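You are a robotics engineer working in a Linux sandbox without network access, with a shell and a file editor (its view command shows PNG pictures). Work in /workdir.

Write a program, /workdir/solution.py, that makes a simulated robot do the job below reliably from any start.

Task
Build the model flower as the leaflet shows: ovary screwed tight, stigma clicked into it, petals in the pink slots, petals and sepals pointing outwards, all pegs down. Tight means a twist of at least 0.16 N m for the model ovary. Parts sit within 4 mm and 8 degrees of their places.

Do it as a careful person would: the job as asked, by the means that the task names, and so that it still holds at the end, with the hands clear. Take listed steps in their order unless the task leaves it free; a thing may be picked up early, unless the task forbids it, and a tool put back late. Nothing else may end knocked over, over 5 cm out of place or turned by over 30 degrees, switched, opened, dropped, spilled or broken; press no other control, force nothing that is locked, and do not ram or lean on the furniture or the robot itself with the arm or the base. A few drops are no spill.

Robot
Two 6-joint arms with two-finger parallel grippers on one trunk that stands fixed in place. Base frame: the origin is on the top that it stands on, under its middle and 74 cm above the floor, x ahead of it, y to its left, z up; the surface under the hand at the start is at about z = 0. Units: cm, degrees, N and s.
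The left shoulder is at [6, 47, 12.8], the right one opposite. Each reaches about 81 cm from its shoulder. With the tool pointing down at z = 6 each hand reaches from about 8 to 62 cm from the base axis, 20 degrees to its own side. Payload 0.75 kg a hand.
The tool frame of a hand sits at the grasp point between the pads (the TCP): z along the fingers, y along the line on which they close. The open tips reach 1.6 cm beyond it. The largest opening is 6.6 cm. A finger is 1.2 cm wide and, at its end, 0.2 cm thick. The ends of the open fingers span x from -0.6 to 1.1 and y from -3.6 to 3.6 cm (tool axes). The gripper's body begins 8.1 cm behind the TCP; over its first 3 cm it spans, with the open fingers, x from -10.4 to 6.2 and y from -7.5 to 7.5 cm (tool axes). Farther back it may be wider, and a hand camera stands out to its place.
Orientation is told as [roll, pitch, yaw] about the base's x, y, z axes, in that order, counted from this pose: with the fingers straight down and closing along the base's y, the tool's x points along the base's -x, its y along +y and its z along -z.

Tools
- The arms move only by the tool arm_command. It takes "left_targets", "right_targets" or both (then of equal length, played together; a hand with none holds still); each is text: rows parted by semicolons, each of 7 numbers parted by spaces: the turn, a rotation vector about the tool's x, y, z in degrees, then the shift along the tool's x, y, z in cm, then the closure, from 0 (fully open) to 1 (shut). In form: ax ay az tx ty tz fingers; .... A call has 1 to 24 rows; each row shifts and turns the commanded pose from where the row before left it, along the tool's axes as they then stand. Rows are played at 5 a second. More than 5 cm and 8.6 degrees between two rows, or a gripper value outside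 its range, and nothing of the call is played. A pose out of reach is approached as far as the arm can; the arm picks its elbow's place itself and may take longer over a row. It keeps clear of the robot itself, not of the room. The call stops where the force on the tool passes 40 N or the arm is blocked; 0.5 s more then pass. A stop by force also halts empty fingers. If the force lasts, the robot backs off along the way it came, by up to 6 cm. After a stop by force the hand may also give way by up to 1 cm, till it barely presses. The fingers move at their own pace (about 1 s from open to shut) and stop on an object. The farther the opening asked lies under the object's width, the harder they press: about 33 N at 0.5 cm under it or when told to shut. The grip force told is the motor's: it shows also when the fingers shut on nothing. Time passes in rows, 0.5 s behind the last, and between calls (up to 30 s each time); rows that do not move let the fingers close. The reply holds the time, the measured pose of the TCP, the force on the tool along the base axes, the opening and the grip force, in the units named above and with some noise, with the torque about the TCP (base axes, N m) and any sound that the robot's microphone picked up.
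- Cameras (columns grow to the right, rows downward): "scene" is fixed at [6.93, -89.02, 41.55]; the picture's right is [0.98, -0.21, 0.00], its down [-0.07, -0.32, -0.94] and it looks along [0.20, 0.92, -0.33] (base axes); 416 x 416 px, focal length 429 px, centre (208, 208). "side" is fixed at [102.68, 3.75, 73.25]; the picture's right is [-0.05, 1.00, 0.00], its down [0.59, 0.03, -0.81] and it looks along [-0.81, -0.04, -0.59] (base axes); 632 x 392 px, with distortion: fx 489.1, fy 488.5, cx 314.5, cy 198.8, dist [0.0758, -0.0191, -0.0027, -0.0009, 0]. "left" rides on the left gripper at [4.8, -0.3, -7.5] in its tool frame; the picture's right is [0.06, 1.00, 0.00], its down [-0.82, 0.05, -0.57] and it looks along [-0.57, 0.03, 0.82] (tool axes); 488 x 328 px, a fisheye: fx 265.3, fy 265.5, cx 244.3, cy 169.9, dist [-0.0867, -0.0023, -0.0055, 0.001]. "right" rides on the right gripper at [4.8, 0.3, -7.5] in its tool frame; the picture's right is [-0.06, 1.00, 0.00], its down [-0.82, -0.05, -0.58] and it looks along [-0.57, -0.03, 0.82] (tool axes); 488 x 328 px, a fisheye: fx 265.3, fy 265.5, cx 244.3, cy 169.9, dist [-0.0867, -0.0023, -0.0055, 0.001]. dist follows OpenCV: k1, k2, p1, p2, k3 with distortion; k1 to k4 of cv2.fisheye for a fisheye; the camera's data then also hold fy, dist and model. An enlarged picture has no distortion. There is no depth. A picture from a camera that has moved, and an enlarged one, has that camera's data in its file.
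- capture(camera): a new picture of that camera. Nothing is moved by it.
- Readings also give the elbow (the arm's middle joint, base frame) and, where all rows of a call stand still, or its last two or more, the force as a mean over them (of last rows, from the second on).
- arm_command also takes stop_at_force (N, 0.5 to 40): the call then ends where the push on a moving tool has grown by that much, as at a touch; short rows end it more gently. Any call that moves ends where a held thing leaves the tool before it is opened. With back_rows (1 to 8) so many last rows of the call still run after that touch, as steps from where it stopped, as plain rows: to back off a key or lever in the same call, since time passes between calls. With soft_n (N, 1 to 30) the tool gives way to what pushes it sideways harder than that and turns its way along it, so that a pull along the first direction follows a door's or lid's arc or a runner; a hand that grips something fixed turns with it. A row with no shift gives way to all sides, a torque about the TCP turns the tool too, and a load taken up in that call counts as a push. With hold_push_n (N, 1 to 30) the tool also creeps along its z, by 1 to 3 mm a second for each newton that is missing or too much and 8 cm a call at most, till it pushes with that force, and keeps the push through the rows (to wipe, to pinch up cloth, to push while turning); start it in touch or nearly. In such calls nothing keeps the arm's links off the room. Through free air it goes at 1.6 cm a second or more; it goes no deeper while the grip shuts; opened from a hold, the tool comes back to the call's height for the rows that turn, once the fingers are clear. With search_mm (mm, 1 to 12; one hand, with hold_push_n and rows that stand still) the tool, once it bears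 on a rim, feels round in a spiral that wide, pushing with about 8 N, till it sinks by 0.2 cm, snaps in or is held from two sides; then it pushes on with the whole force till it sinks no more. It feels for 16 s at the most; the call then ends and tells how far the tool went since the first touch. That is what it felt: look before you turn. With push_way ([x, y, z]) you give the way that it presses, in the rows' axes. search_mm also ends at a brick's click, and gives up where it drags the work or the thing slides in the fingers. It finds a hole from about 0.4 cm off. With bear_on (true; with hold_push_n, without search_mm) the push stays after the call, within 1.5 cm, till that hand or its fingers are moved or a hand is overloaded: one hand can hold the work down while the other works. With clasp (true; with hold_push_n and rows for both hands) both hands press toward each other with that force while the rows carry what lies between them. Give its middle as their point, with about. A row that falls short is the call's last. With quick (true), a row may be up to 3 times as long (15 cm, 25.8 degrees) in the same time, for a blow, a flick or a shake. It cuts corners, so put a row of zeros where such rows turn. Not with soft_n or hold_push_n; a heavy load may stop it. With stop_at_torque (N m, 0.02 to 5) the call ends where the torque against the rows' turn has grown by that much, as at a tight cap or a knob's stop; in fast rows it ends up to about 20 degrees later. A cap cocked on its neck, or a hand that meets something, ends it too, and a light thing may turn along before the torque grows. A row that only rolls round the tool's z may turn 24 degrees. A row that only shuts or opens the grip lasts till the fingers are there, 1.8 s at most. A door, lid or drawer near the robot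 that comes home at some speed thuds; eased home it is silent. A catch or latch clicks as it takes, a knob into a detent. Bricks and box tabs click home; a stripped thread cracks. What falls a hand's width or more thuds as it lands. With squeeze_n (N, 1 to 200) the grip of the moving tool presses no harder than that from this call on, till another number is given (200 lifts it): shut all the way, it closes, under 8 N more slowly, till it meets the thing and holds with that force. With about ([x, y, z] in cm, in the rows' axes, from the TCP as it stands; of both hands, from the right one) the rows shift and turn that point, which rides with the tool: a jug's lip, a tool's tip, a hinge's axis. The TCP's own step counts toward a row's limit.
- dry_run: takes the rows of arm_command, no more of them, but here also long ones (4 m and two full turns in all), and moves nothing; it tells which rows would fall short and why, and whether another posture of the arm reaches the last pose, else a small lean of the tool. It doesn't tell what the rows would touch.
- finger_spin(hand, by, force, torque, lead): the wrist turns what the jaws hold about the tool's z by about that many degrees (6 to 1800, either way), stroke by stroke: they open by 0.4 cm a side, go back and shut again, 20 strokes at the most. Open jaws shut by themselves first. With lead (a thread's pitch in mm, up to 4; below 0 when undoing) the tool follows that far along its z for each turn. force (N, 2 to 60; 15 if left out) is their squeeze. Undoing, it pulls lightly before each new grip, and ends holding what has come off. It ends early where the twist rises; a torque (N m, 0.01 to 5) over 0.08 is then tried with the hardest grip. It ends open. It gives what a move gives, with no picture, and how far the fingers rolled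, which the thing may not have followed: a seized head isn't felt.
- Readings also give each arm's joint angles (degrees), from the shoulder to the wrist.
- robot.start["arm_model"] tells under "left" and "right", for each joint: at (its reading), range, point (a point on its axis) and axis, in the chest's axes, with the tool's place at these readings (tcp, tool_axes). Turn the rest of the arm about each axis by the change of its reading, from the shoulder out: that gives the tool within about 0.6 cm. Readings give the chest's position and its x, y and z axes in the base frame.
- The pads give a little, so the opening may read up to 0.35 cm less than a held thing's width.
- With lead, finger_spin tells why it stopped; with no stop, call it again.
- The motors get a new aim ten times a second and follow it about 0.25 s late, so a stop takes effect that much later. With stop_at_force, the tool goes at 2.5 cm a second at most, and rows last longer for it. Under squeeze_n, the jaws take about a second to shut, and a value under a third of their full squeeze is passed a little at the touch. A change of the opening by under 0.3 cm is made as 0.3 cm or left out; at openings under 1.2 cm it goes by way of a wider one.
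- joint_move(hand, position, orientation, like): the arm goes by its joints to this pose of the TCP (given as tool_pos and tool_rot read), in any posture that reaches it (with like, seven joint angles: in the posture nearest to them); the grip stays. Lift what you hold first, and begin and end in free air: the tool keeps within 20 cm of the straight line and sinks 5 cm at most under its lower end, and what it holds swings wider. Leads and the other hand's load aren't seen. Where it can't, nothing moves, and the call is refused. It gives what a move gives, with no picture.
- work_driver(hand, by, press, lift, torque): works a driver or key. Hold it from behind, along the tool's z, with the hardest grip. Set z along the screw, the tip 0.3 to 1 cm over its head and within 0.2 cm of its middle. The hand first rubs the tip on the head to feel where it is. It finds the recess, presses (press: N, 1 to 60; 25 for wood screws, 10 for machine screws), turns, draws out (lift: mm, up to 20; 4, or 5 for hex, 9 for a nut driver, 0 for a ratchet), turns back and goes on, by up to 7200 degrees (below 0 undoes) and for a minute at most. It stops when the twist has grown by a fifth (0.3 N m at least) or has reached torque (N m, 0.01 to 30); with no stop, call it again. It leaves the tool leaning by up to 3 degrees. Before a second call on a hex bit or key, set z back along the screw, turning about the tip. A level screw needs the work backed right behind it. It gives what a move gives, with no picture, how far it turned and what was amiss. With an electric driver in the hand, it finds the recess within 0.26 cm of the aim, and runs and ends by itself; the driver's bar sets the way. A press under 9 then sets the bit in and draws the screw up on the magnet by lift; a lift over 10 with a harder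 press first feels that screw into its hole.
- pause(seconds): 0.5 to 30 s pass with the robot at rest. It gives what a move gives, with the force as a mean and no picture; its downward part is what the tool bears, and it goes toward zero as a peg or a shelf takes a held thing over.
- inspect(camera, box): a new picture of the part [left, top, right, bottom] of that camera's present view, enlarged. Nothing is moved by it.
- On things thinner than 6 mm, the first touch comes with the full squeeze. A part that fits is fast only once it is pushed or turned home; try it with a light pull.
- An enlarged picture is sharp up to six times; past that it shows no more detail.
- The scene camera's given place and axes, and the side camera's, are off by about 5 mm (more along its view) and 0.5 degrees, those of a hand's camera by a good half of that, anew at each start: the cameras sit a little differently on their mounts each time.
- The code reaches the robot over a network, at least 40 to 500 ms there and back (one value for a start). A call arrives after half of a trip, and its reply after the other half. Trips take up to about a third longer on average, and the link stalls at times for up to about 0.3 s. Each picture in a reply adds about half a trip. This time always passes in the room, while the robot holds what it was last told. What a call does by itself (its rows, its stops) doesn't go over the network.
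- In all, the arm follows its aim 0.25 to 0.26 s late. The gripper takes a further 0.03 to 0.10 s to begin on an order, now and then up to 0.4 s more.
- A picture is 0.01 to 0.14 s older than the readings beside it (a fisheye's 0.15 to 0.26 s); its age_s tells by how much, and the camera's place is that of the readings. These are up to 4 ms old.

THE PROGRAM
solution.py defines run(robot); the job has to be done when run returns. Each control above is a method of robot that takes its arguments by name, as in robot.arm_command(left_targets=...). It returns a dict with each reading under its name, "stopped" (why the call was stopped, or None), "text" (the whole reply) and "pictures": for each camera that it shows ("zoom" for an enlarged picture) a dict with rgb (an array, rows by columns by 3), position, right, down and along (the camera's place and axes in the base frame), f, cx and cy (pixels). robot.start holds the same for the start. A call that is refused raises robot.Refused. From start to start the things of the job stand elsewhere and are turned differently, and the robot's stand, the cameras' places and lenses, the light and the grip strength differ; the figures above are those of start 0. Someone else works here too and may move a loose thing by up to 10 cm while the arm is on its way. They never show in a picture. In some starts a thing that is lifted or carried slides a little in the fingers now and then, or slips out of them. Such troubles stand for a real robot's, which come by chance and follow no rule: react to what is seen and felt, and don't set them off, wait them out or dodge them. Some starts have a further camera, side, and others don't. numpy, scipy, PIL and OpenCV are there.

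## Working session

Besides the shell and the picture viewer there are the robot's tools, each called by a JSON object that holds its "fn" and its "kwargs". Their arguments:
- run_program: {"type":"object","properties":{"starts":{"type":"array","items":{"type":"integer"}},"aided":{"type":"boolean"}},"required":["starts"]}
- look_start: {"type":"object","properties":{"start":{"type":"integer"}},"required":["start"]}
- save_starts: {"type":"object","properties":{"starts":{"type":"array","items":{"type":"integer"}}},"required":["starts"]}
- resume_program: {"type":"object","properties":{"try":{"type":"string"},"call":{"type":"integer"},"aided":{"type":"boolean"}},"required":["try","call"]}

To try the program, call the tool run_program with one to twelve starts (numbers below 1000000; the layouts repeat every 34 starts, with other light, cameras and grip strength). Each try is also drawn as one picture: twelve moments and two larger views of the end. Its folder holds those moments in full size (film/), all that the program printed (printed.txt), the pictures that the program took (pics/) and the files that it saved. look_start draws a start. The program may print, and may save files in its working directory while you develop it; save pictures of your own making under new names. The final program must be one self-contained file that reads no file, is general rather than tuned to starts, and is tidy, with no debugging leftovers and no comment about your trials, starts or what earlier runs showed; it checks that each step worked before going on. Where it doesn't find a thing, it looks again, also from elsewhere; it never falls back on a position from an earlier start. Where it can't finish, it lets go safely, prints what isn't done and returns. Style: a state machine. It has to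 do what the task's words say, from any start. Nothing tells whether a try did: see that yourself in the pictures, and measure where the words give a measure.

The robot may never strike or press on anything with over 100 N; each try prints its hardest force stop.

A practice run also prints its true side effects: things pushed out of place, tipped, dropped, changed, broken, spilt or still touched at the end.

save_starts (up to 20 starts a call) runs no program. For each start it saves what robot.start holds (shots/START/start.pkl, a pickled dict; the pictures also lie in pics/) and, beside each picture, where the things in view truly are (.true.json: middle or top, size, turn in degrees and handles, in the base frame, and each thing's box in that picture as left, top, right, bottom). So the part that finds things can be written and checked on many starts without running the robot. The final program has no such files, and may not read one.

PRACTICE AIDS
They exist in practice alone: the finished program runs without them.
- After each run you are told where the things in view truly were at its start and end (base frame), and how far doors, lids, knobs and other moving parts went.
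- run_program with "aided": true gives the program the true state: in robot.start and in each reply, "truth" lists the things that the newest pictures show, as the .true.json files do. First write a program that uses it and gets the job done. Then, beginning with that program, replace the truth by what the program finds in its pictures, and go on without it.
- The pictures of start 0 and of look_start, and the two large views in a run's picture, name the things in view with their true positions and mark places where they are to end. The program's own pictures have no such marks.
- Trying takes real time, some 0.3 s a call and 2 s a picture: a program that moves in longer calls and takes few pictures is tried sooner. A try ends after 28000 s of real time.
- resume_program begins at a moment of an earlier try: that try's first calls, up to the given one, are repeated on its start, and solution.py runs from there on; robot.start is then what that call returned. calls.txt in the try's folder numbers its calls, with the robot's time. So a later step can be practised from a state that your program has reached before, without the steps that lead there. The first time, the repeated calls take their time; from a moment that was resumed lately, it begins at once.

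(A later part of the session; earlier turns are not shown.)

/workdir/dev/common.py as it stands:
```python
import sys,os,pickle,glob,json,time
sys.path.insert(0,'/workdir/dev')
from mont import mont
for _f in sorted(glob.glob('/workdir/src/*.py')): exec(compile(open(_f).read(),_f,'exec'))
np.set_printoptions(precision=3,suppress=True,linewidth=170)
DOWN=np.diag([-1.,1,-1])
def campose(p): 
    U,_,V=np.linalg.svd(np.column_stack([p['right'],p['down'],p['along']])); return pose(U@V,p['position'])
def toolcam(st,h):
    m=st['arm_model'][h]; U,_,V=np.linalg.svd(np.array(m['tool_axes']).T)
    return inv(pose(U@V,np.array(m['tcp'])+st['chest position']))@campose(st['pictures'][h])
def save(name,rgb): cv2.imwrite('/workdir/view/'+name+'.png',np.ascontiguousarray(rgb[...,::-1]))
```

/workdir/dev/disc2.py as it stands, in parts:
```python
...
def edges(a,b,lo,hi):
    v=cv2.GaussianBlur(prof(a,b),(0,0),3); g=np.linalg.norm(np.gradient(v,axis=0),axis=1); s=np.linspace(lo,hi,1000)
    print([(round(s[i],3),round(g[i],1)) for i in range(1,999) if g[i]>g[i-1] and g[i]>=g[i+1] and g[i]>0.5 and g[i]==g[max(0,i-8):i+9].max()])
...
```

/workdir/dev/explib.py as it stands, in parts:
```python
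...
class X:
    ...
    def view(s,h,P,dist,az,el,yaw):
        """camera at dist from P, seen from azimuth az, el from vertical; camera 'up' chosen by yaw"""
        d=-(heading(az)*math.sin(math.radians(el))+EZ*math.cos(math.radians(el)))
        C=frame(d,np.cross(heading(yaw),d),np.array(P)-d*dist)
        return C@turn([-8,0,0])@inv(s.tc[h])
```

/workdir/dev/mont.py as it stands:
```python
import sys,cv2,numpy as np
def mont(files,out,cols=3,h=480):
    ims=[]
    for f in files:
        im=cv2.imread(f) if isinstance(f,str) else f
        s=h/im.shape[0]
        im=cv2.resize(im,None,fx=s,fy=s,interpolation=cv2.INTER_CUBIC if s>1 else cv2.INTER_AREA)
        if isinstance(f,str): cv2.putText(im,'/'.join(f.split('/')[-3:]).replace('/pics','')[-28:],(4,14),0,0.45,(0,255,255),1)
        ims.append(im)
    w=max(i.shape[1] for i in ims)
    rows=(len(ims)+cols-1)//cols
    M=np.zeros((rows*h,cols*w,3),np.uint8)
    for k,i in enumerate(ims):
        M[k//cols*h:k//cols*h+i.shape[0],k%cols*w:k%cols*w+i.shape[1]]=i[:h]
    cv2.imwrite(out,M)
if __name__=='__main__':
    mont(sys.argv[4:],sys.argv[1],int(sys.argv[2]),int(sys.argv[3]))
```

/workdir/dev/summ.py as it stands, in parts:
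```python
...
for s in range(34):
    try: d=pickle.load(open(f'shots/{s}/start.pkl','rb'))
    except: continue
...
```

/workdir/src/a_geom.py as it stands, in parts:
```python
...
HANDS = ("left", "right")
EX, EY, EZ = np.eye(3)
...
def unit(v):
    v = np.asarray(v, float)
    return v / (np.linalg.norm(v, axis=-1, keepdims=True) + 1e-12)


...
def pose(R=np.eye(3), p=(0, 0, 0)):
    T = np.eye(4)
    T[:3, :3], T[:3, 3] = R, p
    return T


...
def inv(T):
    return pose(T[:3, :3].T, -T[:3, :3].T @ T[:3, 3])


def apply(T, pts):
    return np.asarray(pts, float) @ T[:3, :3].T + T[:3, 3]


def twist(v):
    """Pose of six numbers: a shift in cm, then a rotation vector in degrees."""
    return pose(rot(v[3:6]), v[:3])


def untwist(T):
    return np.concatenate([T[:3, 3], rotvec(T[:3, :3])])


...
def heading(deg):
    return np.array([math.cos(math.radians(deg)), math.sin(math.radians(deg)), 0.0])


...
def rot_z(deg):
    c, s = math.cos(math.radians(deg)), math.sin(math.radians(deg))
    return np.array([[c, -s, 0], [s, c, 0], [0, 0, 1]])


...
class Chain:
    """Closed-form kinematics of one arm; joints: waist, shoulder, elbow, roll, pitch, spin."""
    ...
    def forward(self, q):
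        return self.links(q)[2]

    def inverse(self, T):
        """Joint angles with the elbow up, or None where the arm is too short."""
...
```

```bash
cd /workdir; cat runs/008_start5/printed.txt | head -42 | tr -s ' '
```

```text
arr 3.6 p [-0.15 -0.04 -0.65] q-cmd [ 0.23 0.50 0.46 -0.20 -0.06 -0.17] q-goal [ 0.23 0.50 0.46 -0.20 -0.06 -0.17] [3.5, 5.9, 1.6]
zero 4.3 p [-0.12 0.00 -0.72] q-cmd [ 0.20 0.54 0.52 -0.16 -0.25 -0.20] q-goal [ 0.20 0.54 0.52 -0.16 -0.25 -0.20] [2.2, 5.8, 1.5]
zero 5.1 p [-0.12 -0.01 -0.72] q-cmd [ 0.19 0.52 0.56 -0.16 -0.27 -0.21] q-goal [ 0.19 0.52 0.56 -0.16 -0.27 -0.21] [3.0, 5.9, 1.5]
zero 5.9 p [-0.12 -0.02 -0.72] q-cmd [ 0.19 0.50 0.59 -0.16 -0.28 -0.21] q-goal [ 0.19 0.50 0.59 -0.16 -0.28 -0.21] [3.6, 6.6, 0.2]
zero 6.8 p [-0.12 -0.03 -0.71] q-cmd [ 0.18 0.48 0.60 -0.16 -0.27 -0.22] q-goal [ 0.18 0.48 0.60 -0.16 -0.27 -0.22] [2.9, 5.3, 0.7]
zero 7.6 p [-0.13 -0.04 -0.71] q-cmd [ 0.19 0.45 0.65 -0.16 -0.29 -0.11] q-goal [ 0.19 0.45 0.65 -0.16 -0.29 -0.11] [3.5, 5.4, 1.6]
zero 8.4 p [-0.13 -0.05 -0.71] q-cmd [ 0.18 0.43 0.68 -0.16 -0.30 -0.12] q-goal [ 0.18 0.43 0.68 -0.16 -0.30 -0.12] [3.3, 4.8, 0.6]
z24 13.2 p [-0.13 -0.09 -0.68] q-cmd [ 0.16 0.34 0.76 -0.16 -0.29 -0.14] q-goal [ 0.16 0.34 0.76 -0.16 -0.29 -0.14] [1.3, 4.0, 0.7]
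pause 14.7 p [-0.13 -0.10 -0.67] q-cmd [ 0.16 0.32 0.77 -0.16 -0.29 -0.14] q-goal [ 0.16 0.32 0.77 -0.16 -0.29 -0.14] [2.5, 4.4, 0.2]
pause 16.3 p [-0.13 -0.11 -0.66] q-cmd [ 0.15 0.30 0.79 -0.16 -0.28 -0.15] q-goal [ 0.15 0.30 0.79 -0.16 -0.28 -0.15] [1.8, 4.4, -0.1]
pause 17.9 p [-0.13 -0.12 -0.65] q-cmd [ 0.15 0.28 0.80 -0.16 -0.27 -0.15] q-goal [ 0.15 0.28 0.80 -0.16 -0.27 -0.15] [1.0, 3.5, 0.5]
zero 18.7 p [-0.13 -0.12 -0.65] q-cmd [ 0.15 0.28 0.80 -0.16 -0.27 -0.15] q-goal [ 0.15 0.28 0.80 -0.16 -0.27 -0.15] [2.1, 4.0, 0.5]
zero 19.5 p [-0.13 -0.13 -0.64] q-cmd [ 0.14 0.26 0.81 -0.16 -0.27 -0.16] q-goal [ 0.14 0.26 0.81 -0.16 -0.27 -0.16] [1.5, 3.5, 0.8]
grip 20.5 p [-0.12 -0.10 -0.67] q-cmd [ 0.17 0.23 0.92 -0.20 -0.47 -0.03] q-goal [ 0.17 0.23 0.92 -0.20 -0.47 -0.03] [2.4, 3.1, 0.2]
grip 21.5 p [-0.11 -0.08 -0.67] q-cmd [ 0.15 0.21 0.95 -0.16 -0.58 -0.05] q-goal [ 0.15 0.21 0.95 -0.16 -0.58 -0.05] [3.3, 5.4, 0.2]
grip 22.3 p [-0.11 -0.09 -0.66] q-cmd [ 0.14 0.19 0.97 -0.16 -0.57 -0.05] q-goal [ 0.14 0.19 0.97 -0.16 -0.57 -0.05] [1.8, 4.9, 1.7]
grip 23.3 p [-0.22 -0.26 -0.64] q-cmd [ 0.19 0.16 0.98 -0.19 -0.02 -0.01] q-goal [ 0.19 0.16 0.98 -0.19 -0.02 -0.01] [-0.6, -1.0, -1.4]
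int0 24.1 p [-0.03 -0.13 0.46] q-cmd [ 0.18 -0.64 1.36 -0.25 -0.18 -0.03] q-goal [ 0.07 0.15 -1.12 -0.25 1.51 -0.14] [-3.2, -5.8, -3.3]
int0 24.9 p [ 0.07 0.07 0.13] q-cmd [ 0.11 -0.30 0.57 -0.20 0.41 -0.09] q-goal [ 0.04 0.77 -1.47 -0.20 1.38 -0.16] [-2.6, -4.5, -2.2]
int0 25.6 p [ 0.13 0.22 0.13] q-cmd [ 0.10 0.01 -0.19 -0.26 0.50 -0.10] q-goal [ 0.07 0.85 -1.61 -0.26 1.08 -0.13] [-1.7, -0.4, 0.4]
int0 26.4 p [ 0.12 0.19 -0.28] q-cmd [ 0.04 0.63 -0.65 -0.21 0.47 -0.16] q-goal [ 0.05 0.88 -0.88 -0.21 0.45 -0.15] [1.7, 4.0, 2.8]
int0 27.2 p [ 0.09 0.11 -0.33] q-cmd [-0.00 1.13 -0.81 -0.20 0.36 -0.21] q-goal [ 0.04 0.86 -0.75 -0.20 0.56 -0.16] [1.9, 4.9, 0.7]
int1 28.0 p [-0.31 0.15 -0.16] q-cmd [ 0.41 1.50 -1.07 -0.19 0.70 0.11] q-goal [ 0.50 0.91 -1.13 -0.19 1.34 0.20] [3.5, 6.9, 1.7]
int1 28.8 p [-0.01 -0.12 -0.11] q-cmd [ 0.38 1.31 -0.56 -0.24 0.46 0.18] q-goal [ 0.05 0.71 -0.90 -0.24 1.40 -0.15] [1.1, 3.1, 0.0]
int1 29.6 p [-0.05 -0.23 -0.09] q-cmd [ 0.28 1.01 0.11 -0.15 0.36 0.07] q-goal [ 0.00 0.66 -0.85 -0.15 1.67 -0.21] [-0.8, -1.3, -1.6]
int1 30.4 p [-0.01 -0.15 0.27] q-cmd [ 0.25 0.47 0.44 -0.24 0.30 0.05] q-goal [ 0.04 0.64 -1.52 -0.24 2.09 -0.17] [-2.3, -4.1, -1.6]
int1 31.2 p [ 0.04 -0.06 0.37] q-cmd [ 0.16 0.15 0.25 -0.21 0.50 -0.04] q-goal [ 0.01 0.63 -1.69 -0.21 1.96 -0.19] [-1.0, -2.3, -0.6]
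int2 32.0 p [ 0.28 0.26 0.62] q-cmd [-0.00 0.08 -0.82 -0.23 0.53 -0.20] q-goal [-0.08 0.62 -2.17 -0.23 1.33 -0.28] [0.9, 1.7, 1.3]
int2 32.8 p [ 0.16 0.04 -0.45] q-cmd [-0.16 0.85 -1.19 -0.21 0.79 -0.36] q-goal [-0.07 0.63 -0.14 -0.21 -0.04 -0.26] [3.0, 3.6, 2.1]
int2 33.6 p [ 0.04 -0.11 -0.53] q-cmd [-0.25 1.14 -0.63 -0.25 0.48 -0.35] q-goal [ 0.00 0.64 0.00 -0.25 0.35 -0.09] [0.9, 1.3, -0.8]
int2 34.4 p [-0.05 -0.21 -0.16] q-cmd [-0.33 0.96 -0.03 -0.19 0.42 -0.43] q-goal [ 0.03 0.60 -0.64 -0.19 1.38 -0.07] [-0.8, -2.8, -2.1]
int2 35.2 p [-0.09 -0.03 0.38] q-cmd [-0.23 0.52 -0.07 -0.24 0.54 -0.43] q-goal [ 0.18 0.63 -1.71 -0.24 2.08 -0.02] [-1.4, -4.3, -1.5]
jnt0 36.0 p [ 0.15 0.18 -0.31] q-cmd [-0.23 1.29 0.10 -0.29 0.33 0.02] q-goal [-0.08 0.69 -0.50 0.01 0.03 0.32] [-0.2, -1.9, -2.0]
jnt0 36.8 p [ 0.11 0.13 -0.27] q-cmd [-0.22 1.33 -0.94 0.02 0.35 0.23] q-goal [-0.07 0.73 -0.64 0.02 0.35 -0.07] [1.5, 3.7, 0.8]
jnt0 37.5 p [ 0.07 0.10 -0.28] q-cmd [-0.19 1.23 -0.76 0.01 0.57 -0.44] q-goal [-0.04 0.63 -0.46 0.01 0.27 -0.14] [2.0, 3.9, 0.6]
jnt0 38.4 p [ 0.06 0.09 -0.27] q-cmd [ 0.02 1.20 -0.73 0.02 0.58 -0.13] q-goal [-0.03 0.60 -0.43 0.02 0.28 0.17] [0.8, 1.2, -0.1]
jnt1 39.1 p [-0.01 0.25 0.11] q-cmd [ 0.40 0.99 -1.13 -0.05 0.61 0.65] q-goal [ 0.15 0.39 -0.83 -0.05 0.31 0.35] [2.5, 5.2, 1.7]
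jnt1 39.9 p [ 0.00 0.25 0.10] q-cmd [ 0.39 1.00 -1.13 -0.05 0.59 0.64] q-goal [ 0.14 0.40 -0.83 -0.05 0.29 0.34] [1.7, 4.5, 1.4]
jnt1 40.7 p [ 0.00 0.24 0.09] q-cmd [ 0.39 0.98 -1.08 -0.05 0.56 0.64] q-goal [ 0.14 0.38 -0.78 -0.05 0.26 0.34] [1.5, 4.8, 1.9]
jnt1 41.5 p [ 0.01 0.23 0.08] q-cmd [ 0.37 0.97 -1.04 -0.05 0.54 0.62] q-goal [ 0.12 0.37 -0.74 -0.05 0.24 0.32] [2.3, 5.2, 1.5]
jnt2 42.3 p [ 0.04 0.28 -0.40] q-cmd [ 0.35 1.58 -1.08 0.01 0.55 0.49] q-goal [ 0.10 0.98 -0.78 0.01 0.25 0.19] [3.3, 6.9, 1.6]
jnt2 43.1 p [ 0.05 0.30 -0.37] q-cmd [ 0.37 1.52 -1.05 -0.04 0.44 0.42] q-goal [ 0.12 0.92 -0.75 -0.04 0.14 0.12] [2.8, 7.1, 0.4]
```

```bash
cd /workdir
cat > dev/col1.py <<'E'
from common import *
ims=[]
for s in range(0,34):
  st=pickle.load(open(f'shots/{s}/start.pkl','rb'))
  row=[]
  for h in HANDS:
    rgb=cv2.GaussianBlur(st['pictures'][h]['rgb'].astype(np.float32),(0,0),1)
    f=rgb[250:300,60:110].reshape(-1,3).mean(0)
    L=np.log(rgb+6); u=L[...,0]-L[...,1]; v=L[...,2]-L[...,1]
    m=(rgb.max(2)>30)&(u<-0.05)&(u>-.4)&(v>-.35)&(v<.1); m[200:]=0
    row.append('%s fing %.0f %.2f %.2f table %.0f %.2f %.2f'%(h,f[1],np.log((f[0]+6)/(f[1]+6)),np.log((f[2]+6)/(f[1]+6)),np.median(rgb[...,1][m]),np.median(u[m]),np.median(v[m])))
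    if s in (0,3,8,9,12,20,27,32,16):
        im=np.zeros((300,300,3),np.uint8); k=rgb.max(2)>25; k[220:]=0
        im[np.clip((-v[k]+.8)*120,0,299).astype(int),np.clip((u[k]+1)*120,0,299).astype(int)]=np.clip(rgb[k][:,::-1]*1.5,0,255)
        for g in np.arange(-2,2,.5):
            im[::4,np.clip(int((g+1)*120),0,299)]=255 if g==0 else 110; im[np.clip(int((-g+.8)*120),0,299),::4]=255 if g==0 else 110
        cv2.putText(im,f'{s}{h}',(4,16),0,.5,(255,255,255)); ims.append(im)
  if s%2==0: print(s,*row)
mont(ims,'view/a.png',6,300)
E
python3 dev/col1.py
```

```text
0 left fing 28 -0.06 0.07 table 87 -0.22 -0.06 right fing 45 -0.07 0.08 table 107 -0.19 -0.08
2 left fing 37 -0.01 0.00 table 105 -0.18 -0.10 right fing 50 0.02 -0.02 table 117 -0.13 -0.17
4 left fing 34 -0.03 0.03 table 92 -0.21 -0.07 right fing 48 -0.05 0.06 table 91 -0.18 -0.09
6 left fing 32 0.05 -0.03 table 102 -0.13 -0.14 right fing 62 -0.05 0.03 table 116 -0.18 -0.12
8 left fing 32 -0.03 0.07 table 86 -0.21 -0.03 right fing 33 -0.06 0.08 table 91 -0.21 -0.03
10 left fing 25 -0.02 0.04 table 84 -0.21 -0.06 right fing 40 -0.10 0.09 table 76 -0.22 -0.06
12 left fing 29 -0.04 0.00 table 83 -0.21 -0.08 right fing 41 -0.11 0.06 table 83 -0.22 -0.07
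14 left fing 22 0.04 -0.01 table 83 -0.14 -0.11 right fing 37 -0.07 0.06 table 88 -0.21 -0.08
16 left fing 36 -0.00 0.06 table 93 -0.18 -0.05 right fing 36 -0.07 0.09 table 80 -0.19 -0.05
18 left fing 36 -0.03 -0.01 table 89 -0.21 -0.08 right fing 49 -0.07 0.05 table 82 -0.20 -0.10
20 left fing 35 0.00 -0.02 table 106 -0.16 -0.12 right fing 58 -0.08 0.04 table 102 -0.21 -0.10
22 left fing 28 -0.03 0.06 table 83 -0.19 -0.06 right fing 39 -0.04 0.09 table 80 -0.19 -0.07
24 left fing 27 -0.01 0.02 table 73 -0.18 -0.10 right fing 57 -0.05 0.08 table 90 -0.18 -0.09
26 left fing 27 -0.01 -0.00 table 85 -0.17 -0.11 right fing 51 -0.03 0.03 table 104 -0.16 -0.11
28 left fing 31 -0.04 0.06 table 90 -0.20 -0.06 right fing 50 -0.05 0.06 table 85 -0.21 -0.05
30 left fing 30 -0.03 0.05 table 85 -0.19 -0.07 right fing 55 -0.03 0.07 table 118 -0.17 -0.09
32 left fing 22 0.02 -0.05 table 78 -0.15 -0.15 right fing 47 -0.03 0.11 table 104 -0.17 -0.04
```

View /workdir/view/a.png

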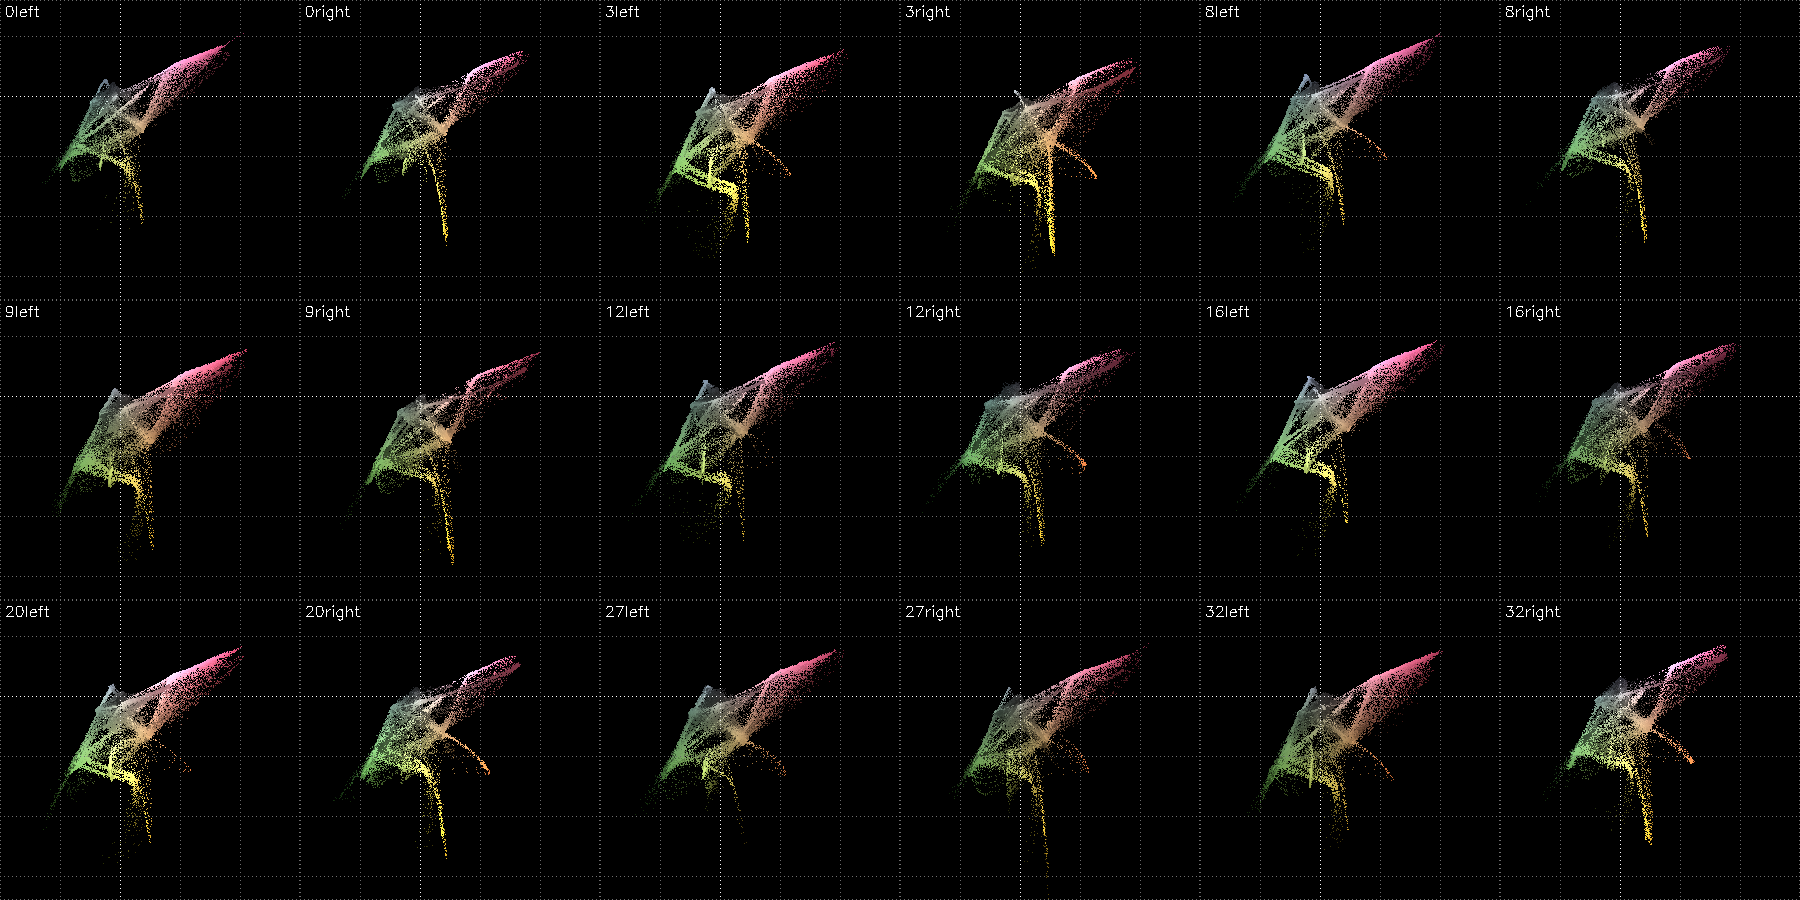

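```bash
cd /workdir; cat > src/b_shapes.py <<'E'


# ---------------------------------------------------------------- shapes

class Shape:
    """Triangle mesh made of lofts; a loft is a stack of rings with one tint."""

    def __init__(self, lofts):
        vertices, faces, self.tints, owner = [], [], [], []
        for index, (rings, tint) in enumerate(lofts):
            rings = np.asarray(rings, float)
            count, n = rings.shape[:2]
            base, new = len(vertices), []
            for i, j in itertools.product(range(count - 1), range(n)):
                a, b = base + i * n + j, base + i * n + (j + 1) % n
                new += [(a, b, b + n), (a, b + n, a + n)]
            last = base + (count - 1) * n
            for j in range(n):
                new += [(base + count * n, base + (j + 1) % n, base + j),
                        (base + count * n + 1, last + j, last + (j + 1) % n)]
            vertices += [*rings.reshape(-1, 3), rings[0].mean(0), rings[-1].mean(0)]
            if np.linalg.det(np.array(vertices)[new]).sum() < 0:
                new = [face[::-1] for face in new]
            faces += new
            owner += [index] * len(new)
            self.tints.append(tint)
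        self.vertices, self.faces = np.array(vertices), np.array(faces)
        sides = {}
        for index, face in enumerate(faces):
            for k in range(3):
                sides.setdefault(tuple(sorted((face[k], face[k - 1]))), []).append((index, face[k - 2]))
        self.edges = np.array(list(sides))
        self.edge_faces, self.edge_apex = np.array(list(sides.values())).transpose(2, 0, 1)
        self.face_loft = np.array(owner)
        self.edge_loft = self.face_loft[self.edge_faces[:, 0]]
        a, b, c = self.vertices[self.faces].transpose(1, 0, 2)
        self.normals = unit(np.cross(b - a, c - a))
        self.offsets = (self.normals * a).sum(1)
        self.crease = (self.normals[self.edge_faces[:, 0]] * self.normals[self.edge_faces[:, 1]]).sum(1) < 0.5
        self.centre = (self.vertices.min(0) + self.vertices.max(0)) / 2
        self.radius = np.linalg.norm(self.vertices - self.centre, axis=1).max()

    def facing(self, eye):
        return self.normals @ eye > self.offsets


def square_rings(levels):
    """Rings of (z, half length, half width)."""
    return [[(x, y, z), (-x, y, z), (-x, -y, z), (x, -y, z)] for z, x, y in levels]


def round_rings(levels, sides=20):
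    """Rings of (z, radius)."""
    return [[r * heading(360 * k / sides) + z * EZ for k in range(sides)] for z, r in levels]


def blade_rings(stations, thickness):
    """Cross sections of a cupped blade from stations of (x, z, half width, rise of the rim)."""
    stations = np.asarray(stations, float)
    along = unit(np.gradient(stations[:, :2], axis=0))
    across = np.array([-1, -0.55, 0, 0.55, 1])
    rings = []
    for (x, z, width, rise), (dx, dz) in zip(stations, along):
        normal = np.array([-dz, 0, dx])
        middle = np.array([x, 0, z]) + np.outer(across * width, EY) + np.outer(rise * across ** 2, normal)
        rings.append([*(middle + normal * thickness / 2), *(middle - normal * thickness / 2)[::-1]])
    return rings
E
cat > src/d_vision.py <<'E'


# ---------------------------------------------------------------- pictures

def step(x, width):
    return 0.5 + 0.5 * np.tanh(x / width)


MAT_CHROMA = np.array([-0.19, -0.08])
TINTS = {
    "green": lambda u, v, light: step(-0.50 - 0.6 * u - v + 0.02, 0.06) * step(-0.17 + 0.2 * v - u, 0.03),
    "lime": lambda u, v, light: step(-0.36 - v, 0.06) * step(u + 0.18 - 0.2 * v, 0.03) * step(0.02 - u, 0.04),
    "pink": lambda u, v, light: step(u - 0.17, 0.05) * step(v + 0.12 - 0.15 * u, 0.04),
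    "orange": lambda u, v, light: step(u - 0.45, 0.05) * step(-0.38 - v, 0.06),
    "yellow": lambda u, v, light: step(-0.68 - v, 0.08) * step(u + 0.02, 0.04) * step(0.48 - u, 0.05),
    "cream": lambda u, v, light: step(u + 0.08, 0.03) * step(0.14 - u, 0.03) * step(v + 0.28, 0.05),
    "wood": lambda u, v, light: step(u - 0.08, 0.04) * step(0.48 - u, 0.05) * step(-0.15 - v, 0.04)
    * step(v + 0.65, 0.06),
    "paper": lambda u, v, light: step(u + 0.11, 0.02) * step(0.1 - u, 0.03) * step(v + 0.14, 0.03)
    * step(light - 62, 6),
    "dark": lambda u, v, light: step(u + 0.14, 0.03) * step(0.16 - u, 0.04) * step(v + 0.16, 0.04)
    * step(85 - light, 10),
}


def chroma(rgb):
    logs = np.log(rgb + 6)
    return logs[..., 0] - logs[..., 1], logs[..., 2] - logs[..., 1]


def camera_pose(picture):
    U, _, V = np.linalg.svd(np.column_stack([picture["right"], picture["down"], picture["along"]]))
    return pose(U @ V, picture["position"])


def sample(image, px):
    px = np.asarray(px, np.float32)
    return cv2.remap(image, px[..., 0], px[..., 1], cv2.INTER_LINEAR, borderMode=cv2.BORDER_REPLICATE)


class View:
    """A pinhole picture, the place of its camera and a map of how near the things are that hide others."""

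    def __init__(self, picture, place, cast=(0, 0)):
        self.f, self.middle = picture["f"], np.array([picture["cx"], picture["cy"]]) - 0.5
        self.place, self.cast = place, cast
        self.image = cv2.GaussianBlur(picture["rgb"].astype(np.float32), (0, 0), 0.9)
        self.size = np.array(self.image.shape[1::-1])
        self.cover = np.full(self.image.shape[:2], 1e3, np.float32)
        self.masks = {}

    def tint(self, name):
        if name not in self.masks:
            u, v = chroma(self.image)
            self.masks[name] = TINTS[name](u - self.cast[0], v - self.cast[1], self.image[..., 1]).astype(np.float32)
        return self.masks[name]

    def pixels(self, local):
        return self.middle + self.f * local[..., :2] / np.maximum(local[..., 2:], 0.3)

    def project(self, pts):
        return self.pixels(apply(inv(self.place), pts))

    def rays(self, px):
        flat = (np.asarray(px, float) - self.middle) / self.f
        return np.concatenate([flat, np.ones_like(flat[..., :1])], -1) @ self.place[:3, :3].T

    def on_level(self, px, z):
        """Where the rays through these pixels meet the level z."""
        rays = self.rays(px)
        return self.place[:3, 3] + rays * ((z - self.place[2, 3]) / np.minimum(rays[..., 2:], -1e-3))

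    def inside(self, px, margin=2):
        return ((px >= margin) & (px < self.size - 1 - margin)).all(-1)

    def open_at(self, px, depth):
        """Whether points at these pixels and depths are in the picture and not hidden."""
        cols, rows = np.clip(np.round(px), 0, self.size - 1).astype(int).T
        return self.inside(px) & (self.cover[rows, cols] > depth)

    def triangles(self, shape, T):
        """Pixels and depths of the corners of the faces that are turned to the camera."""
        local = inv(self.place) @ T
        pts = apply(local, shape.vertices)
        front = shape.facing(inv(local)[:3, 3]) & (pts[shape.faces, 2].min(1) > 0.3)
        return self.pixels(pts)[shape.faces[front]], pts[shape.faces[front], 2], shape.face_loft[front]

    def silhouette(self, shape, T):
        mask = np.zeros(self.cover.shape, np.uint8)
        for corners in np.round(self.triangles(shape, T)[0] * 8).astype(np.int32):
            cv2.fillConvexPoly(mask, corners, 1, shift=3)
        return mask

    def hide_behind(self, shape, T, margin=0.08, depth=None):
        """Notes that the shape, grown by a margin in cm, hides what lies behind it."""
        corners, depths, _ = self.triangles(shape, T)
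        if not len(corners):
            return
        layer = np.full(self.cover.shape, 1e3, np.float32)
        for k in np.argsort(-depths.mean(1)):
            cv2.fillConvexPoly(layer, np.round(corners[k] * 8).astype(np.int32), float(depth or depths[k].mean()),
                               shift=3)
        size = 2 * int(margin * self.f / depths.max() + 1.5) + 1
        self.cover = np.minimum(self.cover, cv2.erode(layer, np.ones((size, size), np.uint8)))


def nearest_face(px, corners, depths):
    """Depth of the nearest of the triangles at each pixel, or a large number."""
    a, b, c = corners.transpose(1, 0, 2)
    area = (b - a)[:, 0] * (c - a)[:, 1] - (b - a)[:, 1] * (c - a)[:, 0]
    area = np.where(np.abs(area) < 1e-6, 1e-6, area)
    dx, dy = px[:, :1] - a[:, 0], px[:, 1:] - a[:, 1]
    s = (dx * (c - a)[:, 1] - dy * (c - a)[:, 0]) / area
    t = (dy * (b - a)[:, 0] - dx * (b - a)[:, 1]) / area
    near = (1 - s - t) / depths[:, 0] + s / depths[:, 1] + t / depths[:, 2]
    return 1 / np.where((s >= 0) & (t >= 0) & (s + t <= 1), near, 1e-3).max(1, initial=1e-3)


class Outline:
    """Points on the visible edges of a shape, with their outward directions in the picture."""

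    def __init__(self, view, shape, T, count=220, creases=False, floor=None):
        local = inv(view.place) @ T
        px = view.pixels(apply(local, shape.vertices))
        front = shape.facing(inv(local)[:3, 3])[shape.edge_faces]
        rim = front[:, 0] != front[:, 1]
        chosen = np.flatnonzero(rim | (creases & shape.crease & front.all(1)))
        a, b = shape.edges[chosen].T
        lengths = np.minimum(np.linalg.norm(px[b] - px[a], axis=1), 600) + 1e-6
        ends = np.cumsum(lengths)
        at = (np.arange(count) + 0.5) * ends[-1] / count
        k = np.searchsorted(ends, at)
        part, edge, a, b = 1 - (ends[k] - at) / lengths[k], chosen[k], a[k], b[k]
        points = shape.vertices[a] + part[:, None] * (shape.vertices[b] - shape.vertices[a])
        seen = apply(local, points)
        spots = view.pixels(seen)
        normals = unit(px[b] - px[a])[:, ::-1] * [1, -1]
        apex = px[shape.edge_apex[edge, np.where(front[edge, 0], 0, 1)]]
        normals *= np.where(((apex - px[a]) * normals).sum(1) > 0, -1, 1)[:, None]
        corners, depths, _ = view.triangles(shape, T)
        behind = nearest_face(spots + normals * np.where(rim[edge], 1.5, 0)[:, None], corners, depths)
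        outer = behind > 500
        keep = outer | (behind > seen[:, 2] + np.where(rim[edge], 0.25, -0.03))
        self.whole = max(1, (keep & outer).sum())
        keep &= view.open_at(spots, seen[:, 2])
        if floor is not None:
            keep &= apply(T, points)[:, 2] > floor
        self.points, self.spots, self.normals = points[keep], spots[keep], normals[keep]
        self.outer, self.edge, self.part = outer[keep], edge[keep], part[keep]
        self.tints = np.array(shape.tints)[shape.edge_loft[self.edge]]


def find_edges(view, spots, normals, tints, reach, outer=True):
    """Offset along each normal to the likeliest border of the tint, and how clear that border is (0 to 1)."""
    half = int(reach) + 4
    along = np.arange(-half, half + 1)
    lines = spots[:, None] + along[None, :, None] * normals[:, None]
    colours = sample(view.image, lines)
    own = np.zeros(lines.shape[:2], np.float32)
    for name in set(tints):
        own[tints == name] = sample(view.tint(name), lines[tints == name])
    slope = np.linalg.norm(colours[:, 2:] - colours[:, :-2], axis=2)
    contrast = slope / (colours[:, 1:-1].mean(2) + 25)
    here, before, after = slope[:, 3:-3], slope[:, 2:-4], slope[:, 4:-2]
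    inner, outside = np.maximum(own[:, 1:-7], own[:, 2:-6]), np.minimum(own[:, 7:-1], own[:, 6:-2])
    apart = np.where(np.reshape(outer, (-1, 1)), 1 - 0.6 * outside, 0.6)
    clear = np.tanh(np.maximum(contrast[:, 3:-3] - 0.025, 0) / 0.13) * inner * apart
    clear *= (here >= before) & (here > after)
    best = (clear * np.exp(-0.5 * (along[4:-4] / max(reach * 0.75, 1.5)) ** 2)).argmax(1)
    rows = np.arange(len(spots))
    bend = np.minimum(before - 2 * here + after, -1e-3)[rows, best]
    return along[4:-4][best] + np.clip(0.5 * (before - after)[rows, best] / bend, -0.5, 0.5), clear[rows, best]


def edge_jacobian(view, T, points, normals):
    """Change of each point's pixel along its normal with a small twist of the thing, in the thing's axes."""
    local = inv(view.place) @ T
    seen = apply(local, points)
    grad = np.column_stack([normals, -(normals * seen[:, :2]).sum(1) / seen[:, 2]]) * (view.f / seen[:, 2:])
    grad = grad @ local[:3, :3]
    return np.hstack([grad, np.cross(points, grad) * math.pi / 180])
E
cat > dev/cal2.py <<'E'
# calibration of start 2 from run 006 -> function truecam(h,picture)
from common import *
from scipy.optimize import least_squares
def build():
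    st,log=pickle.load(open('/workdir/runs/006_start2/log.pkl','rb')); obs=pickle.load(open('/workdir/dev/obs.pkl','rb'))
    D={h:[] for h in HANDS}; ch={h:Chain(h,st) for h in HANDS}; tc={h:toolcam(st,h) for h in HANDS}; stud=[]
    for l,o in obs:
        p=l[4]; K=np.array([[p['f'],0,p['cx']-.5],[0,p['f'],p['cy']-.5],[0,0,1]])
        X=np.array([heading(a)*(3.3 if n=='y' else 5) for n,a,u in o]); U=np.array([u for n,a,u in o])
        _,rv,tv=cv2.solvePnP(X,U,K,None,flags=cv2.SOLVEPNP_IPPE); rv,tv=cv2.solvePnPRefineLM(X,U,K,None,rv,tv)
        T=pose(cv2.Rodrigues(rv)[0],tv[:,0]); h=l[1]
        if np.abs(cv2.projectPoints(X,rv,tv,K,None)[0][:,0]-U).max()<0.6: D[h].append((ch[h].inverse(campose(p)@inv(tc[h])),T,p))
    pickle.dump(D,open('/workdir/dev/discD.pkl','wb'))
    def res(x):
        S=pose(rot_z(-6+x[0]),[28.3+x[1],1.1+x[2],11+x[3]]); r=[x[0]*.1,x[1],x[2],x[3]*.1]
        for h,y in (('left',x[4:16]),('right',x[16:28])):
            r+=[*(y[:6]*.1),*(y[6:]*0.005)]
            for q,T,_ in D[h]:
                d=untwist(inv(S)@ch[h].forward(q+y[6:])@tc[h]@twist(y[:6])@T); r+=[*d[:3],*(d[3:]*0.2)]
        return np.array(r)
    s=least_squares(res,np.zeros(28)); print(s.x[:4],s.x[4:16],s.x[16:],sep='\n')
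    pickle.dump((ch,tc,{'left':s.x[4:16],'right':s.x[16:]}),open('/workdir/dev/cal2.pkl','wb'))
if __name__=='__main__': build()
ch,tc,Y=pickle.load(open('/workdir/dev/cal2.pkl','rb'))
def truecam(h,p): return ch[h].forward(ch[h].inverse(campose(p)@inv(tc[h]))+Y[h][6:])@tc[h]@twist(Y[h][:6])
E
sed -i 's/    pickle.dump((ch,tc,{/    pickle.dump((st,tc,{/; s/^ch,tc,Y=pickle.load(\(.*\))$/st2,tc,Y=pickle.load(\1); ch={h:Chain(h,st2) for h in HANDS}/' dev/cal2.py; python3 dev/cal2.py
cat > dev/tint1.py <<'E'
from common import *
st,log=pickle.load(open('runs/007_start2/log.pkl','rb'))
ims=[]
COL={'green':(0,160,0),'lime':(170,255,60),'pink':(255,100,200),'orange':(255,90,0),'yellow':(255,230,0),'cream':(230,230,200),'wood':(130,90,40),'dark':(60,60,120)}
for i in (2,15,45,55,28,32,64,68,96,112,129,137):
    p=log[i][4]; v=View(p,np.eye(4),(0.05,-0.08) if log[i][1]=='right' else (0.01,-0.02))
    ims.append(np.clip(sum(v.tint(n)[...,None]*np.array(c[::-1]) for n,c in COL.items()),0,255).astype(np.uint8))
mont(ims,'view/a.png',6,260)
E
python3 dev/tint1.py
```

```text
[-0.774 -0.241 -0.147  0.01 ]
[ 0.188  0.043 -0.125 -0.132 -0.08  -0.078  0.215  0.162  0.197 -0.183  0.335  1.35 ]
[ 0.073  0.022  0.427 -0.021 -0.092 -0.09  -1.134  0.606 -0.373  0.642  2.779 -5.861]
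```

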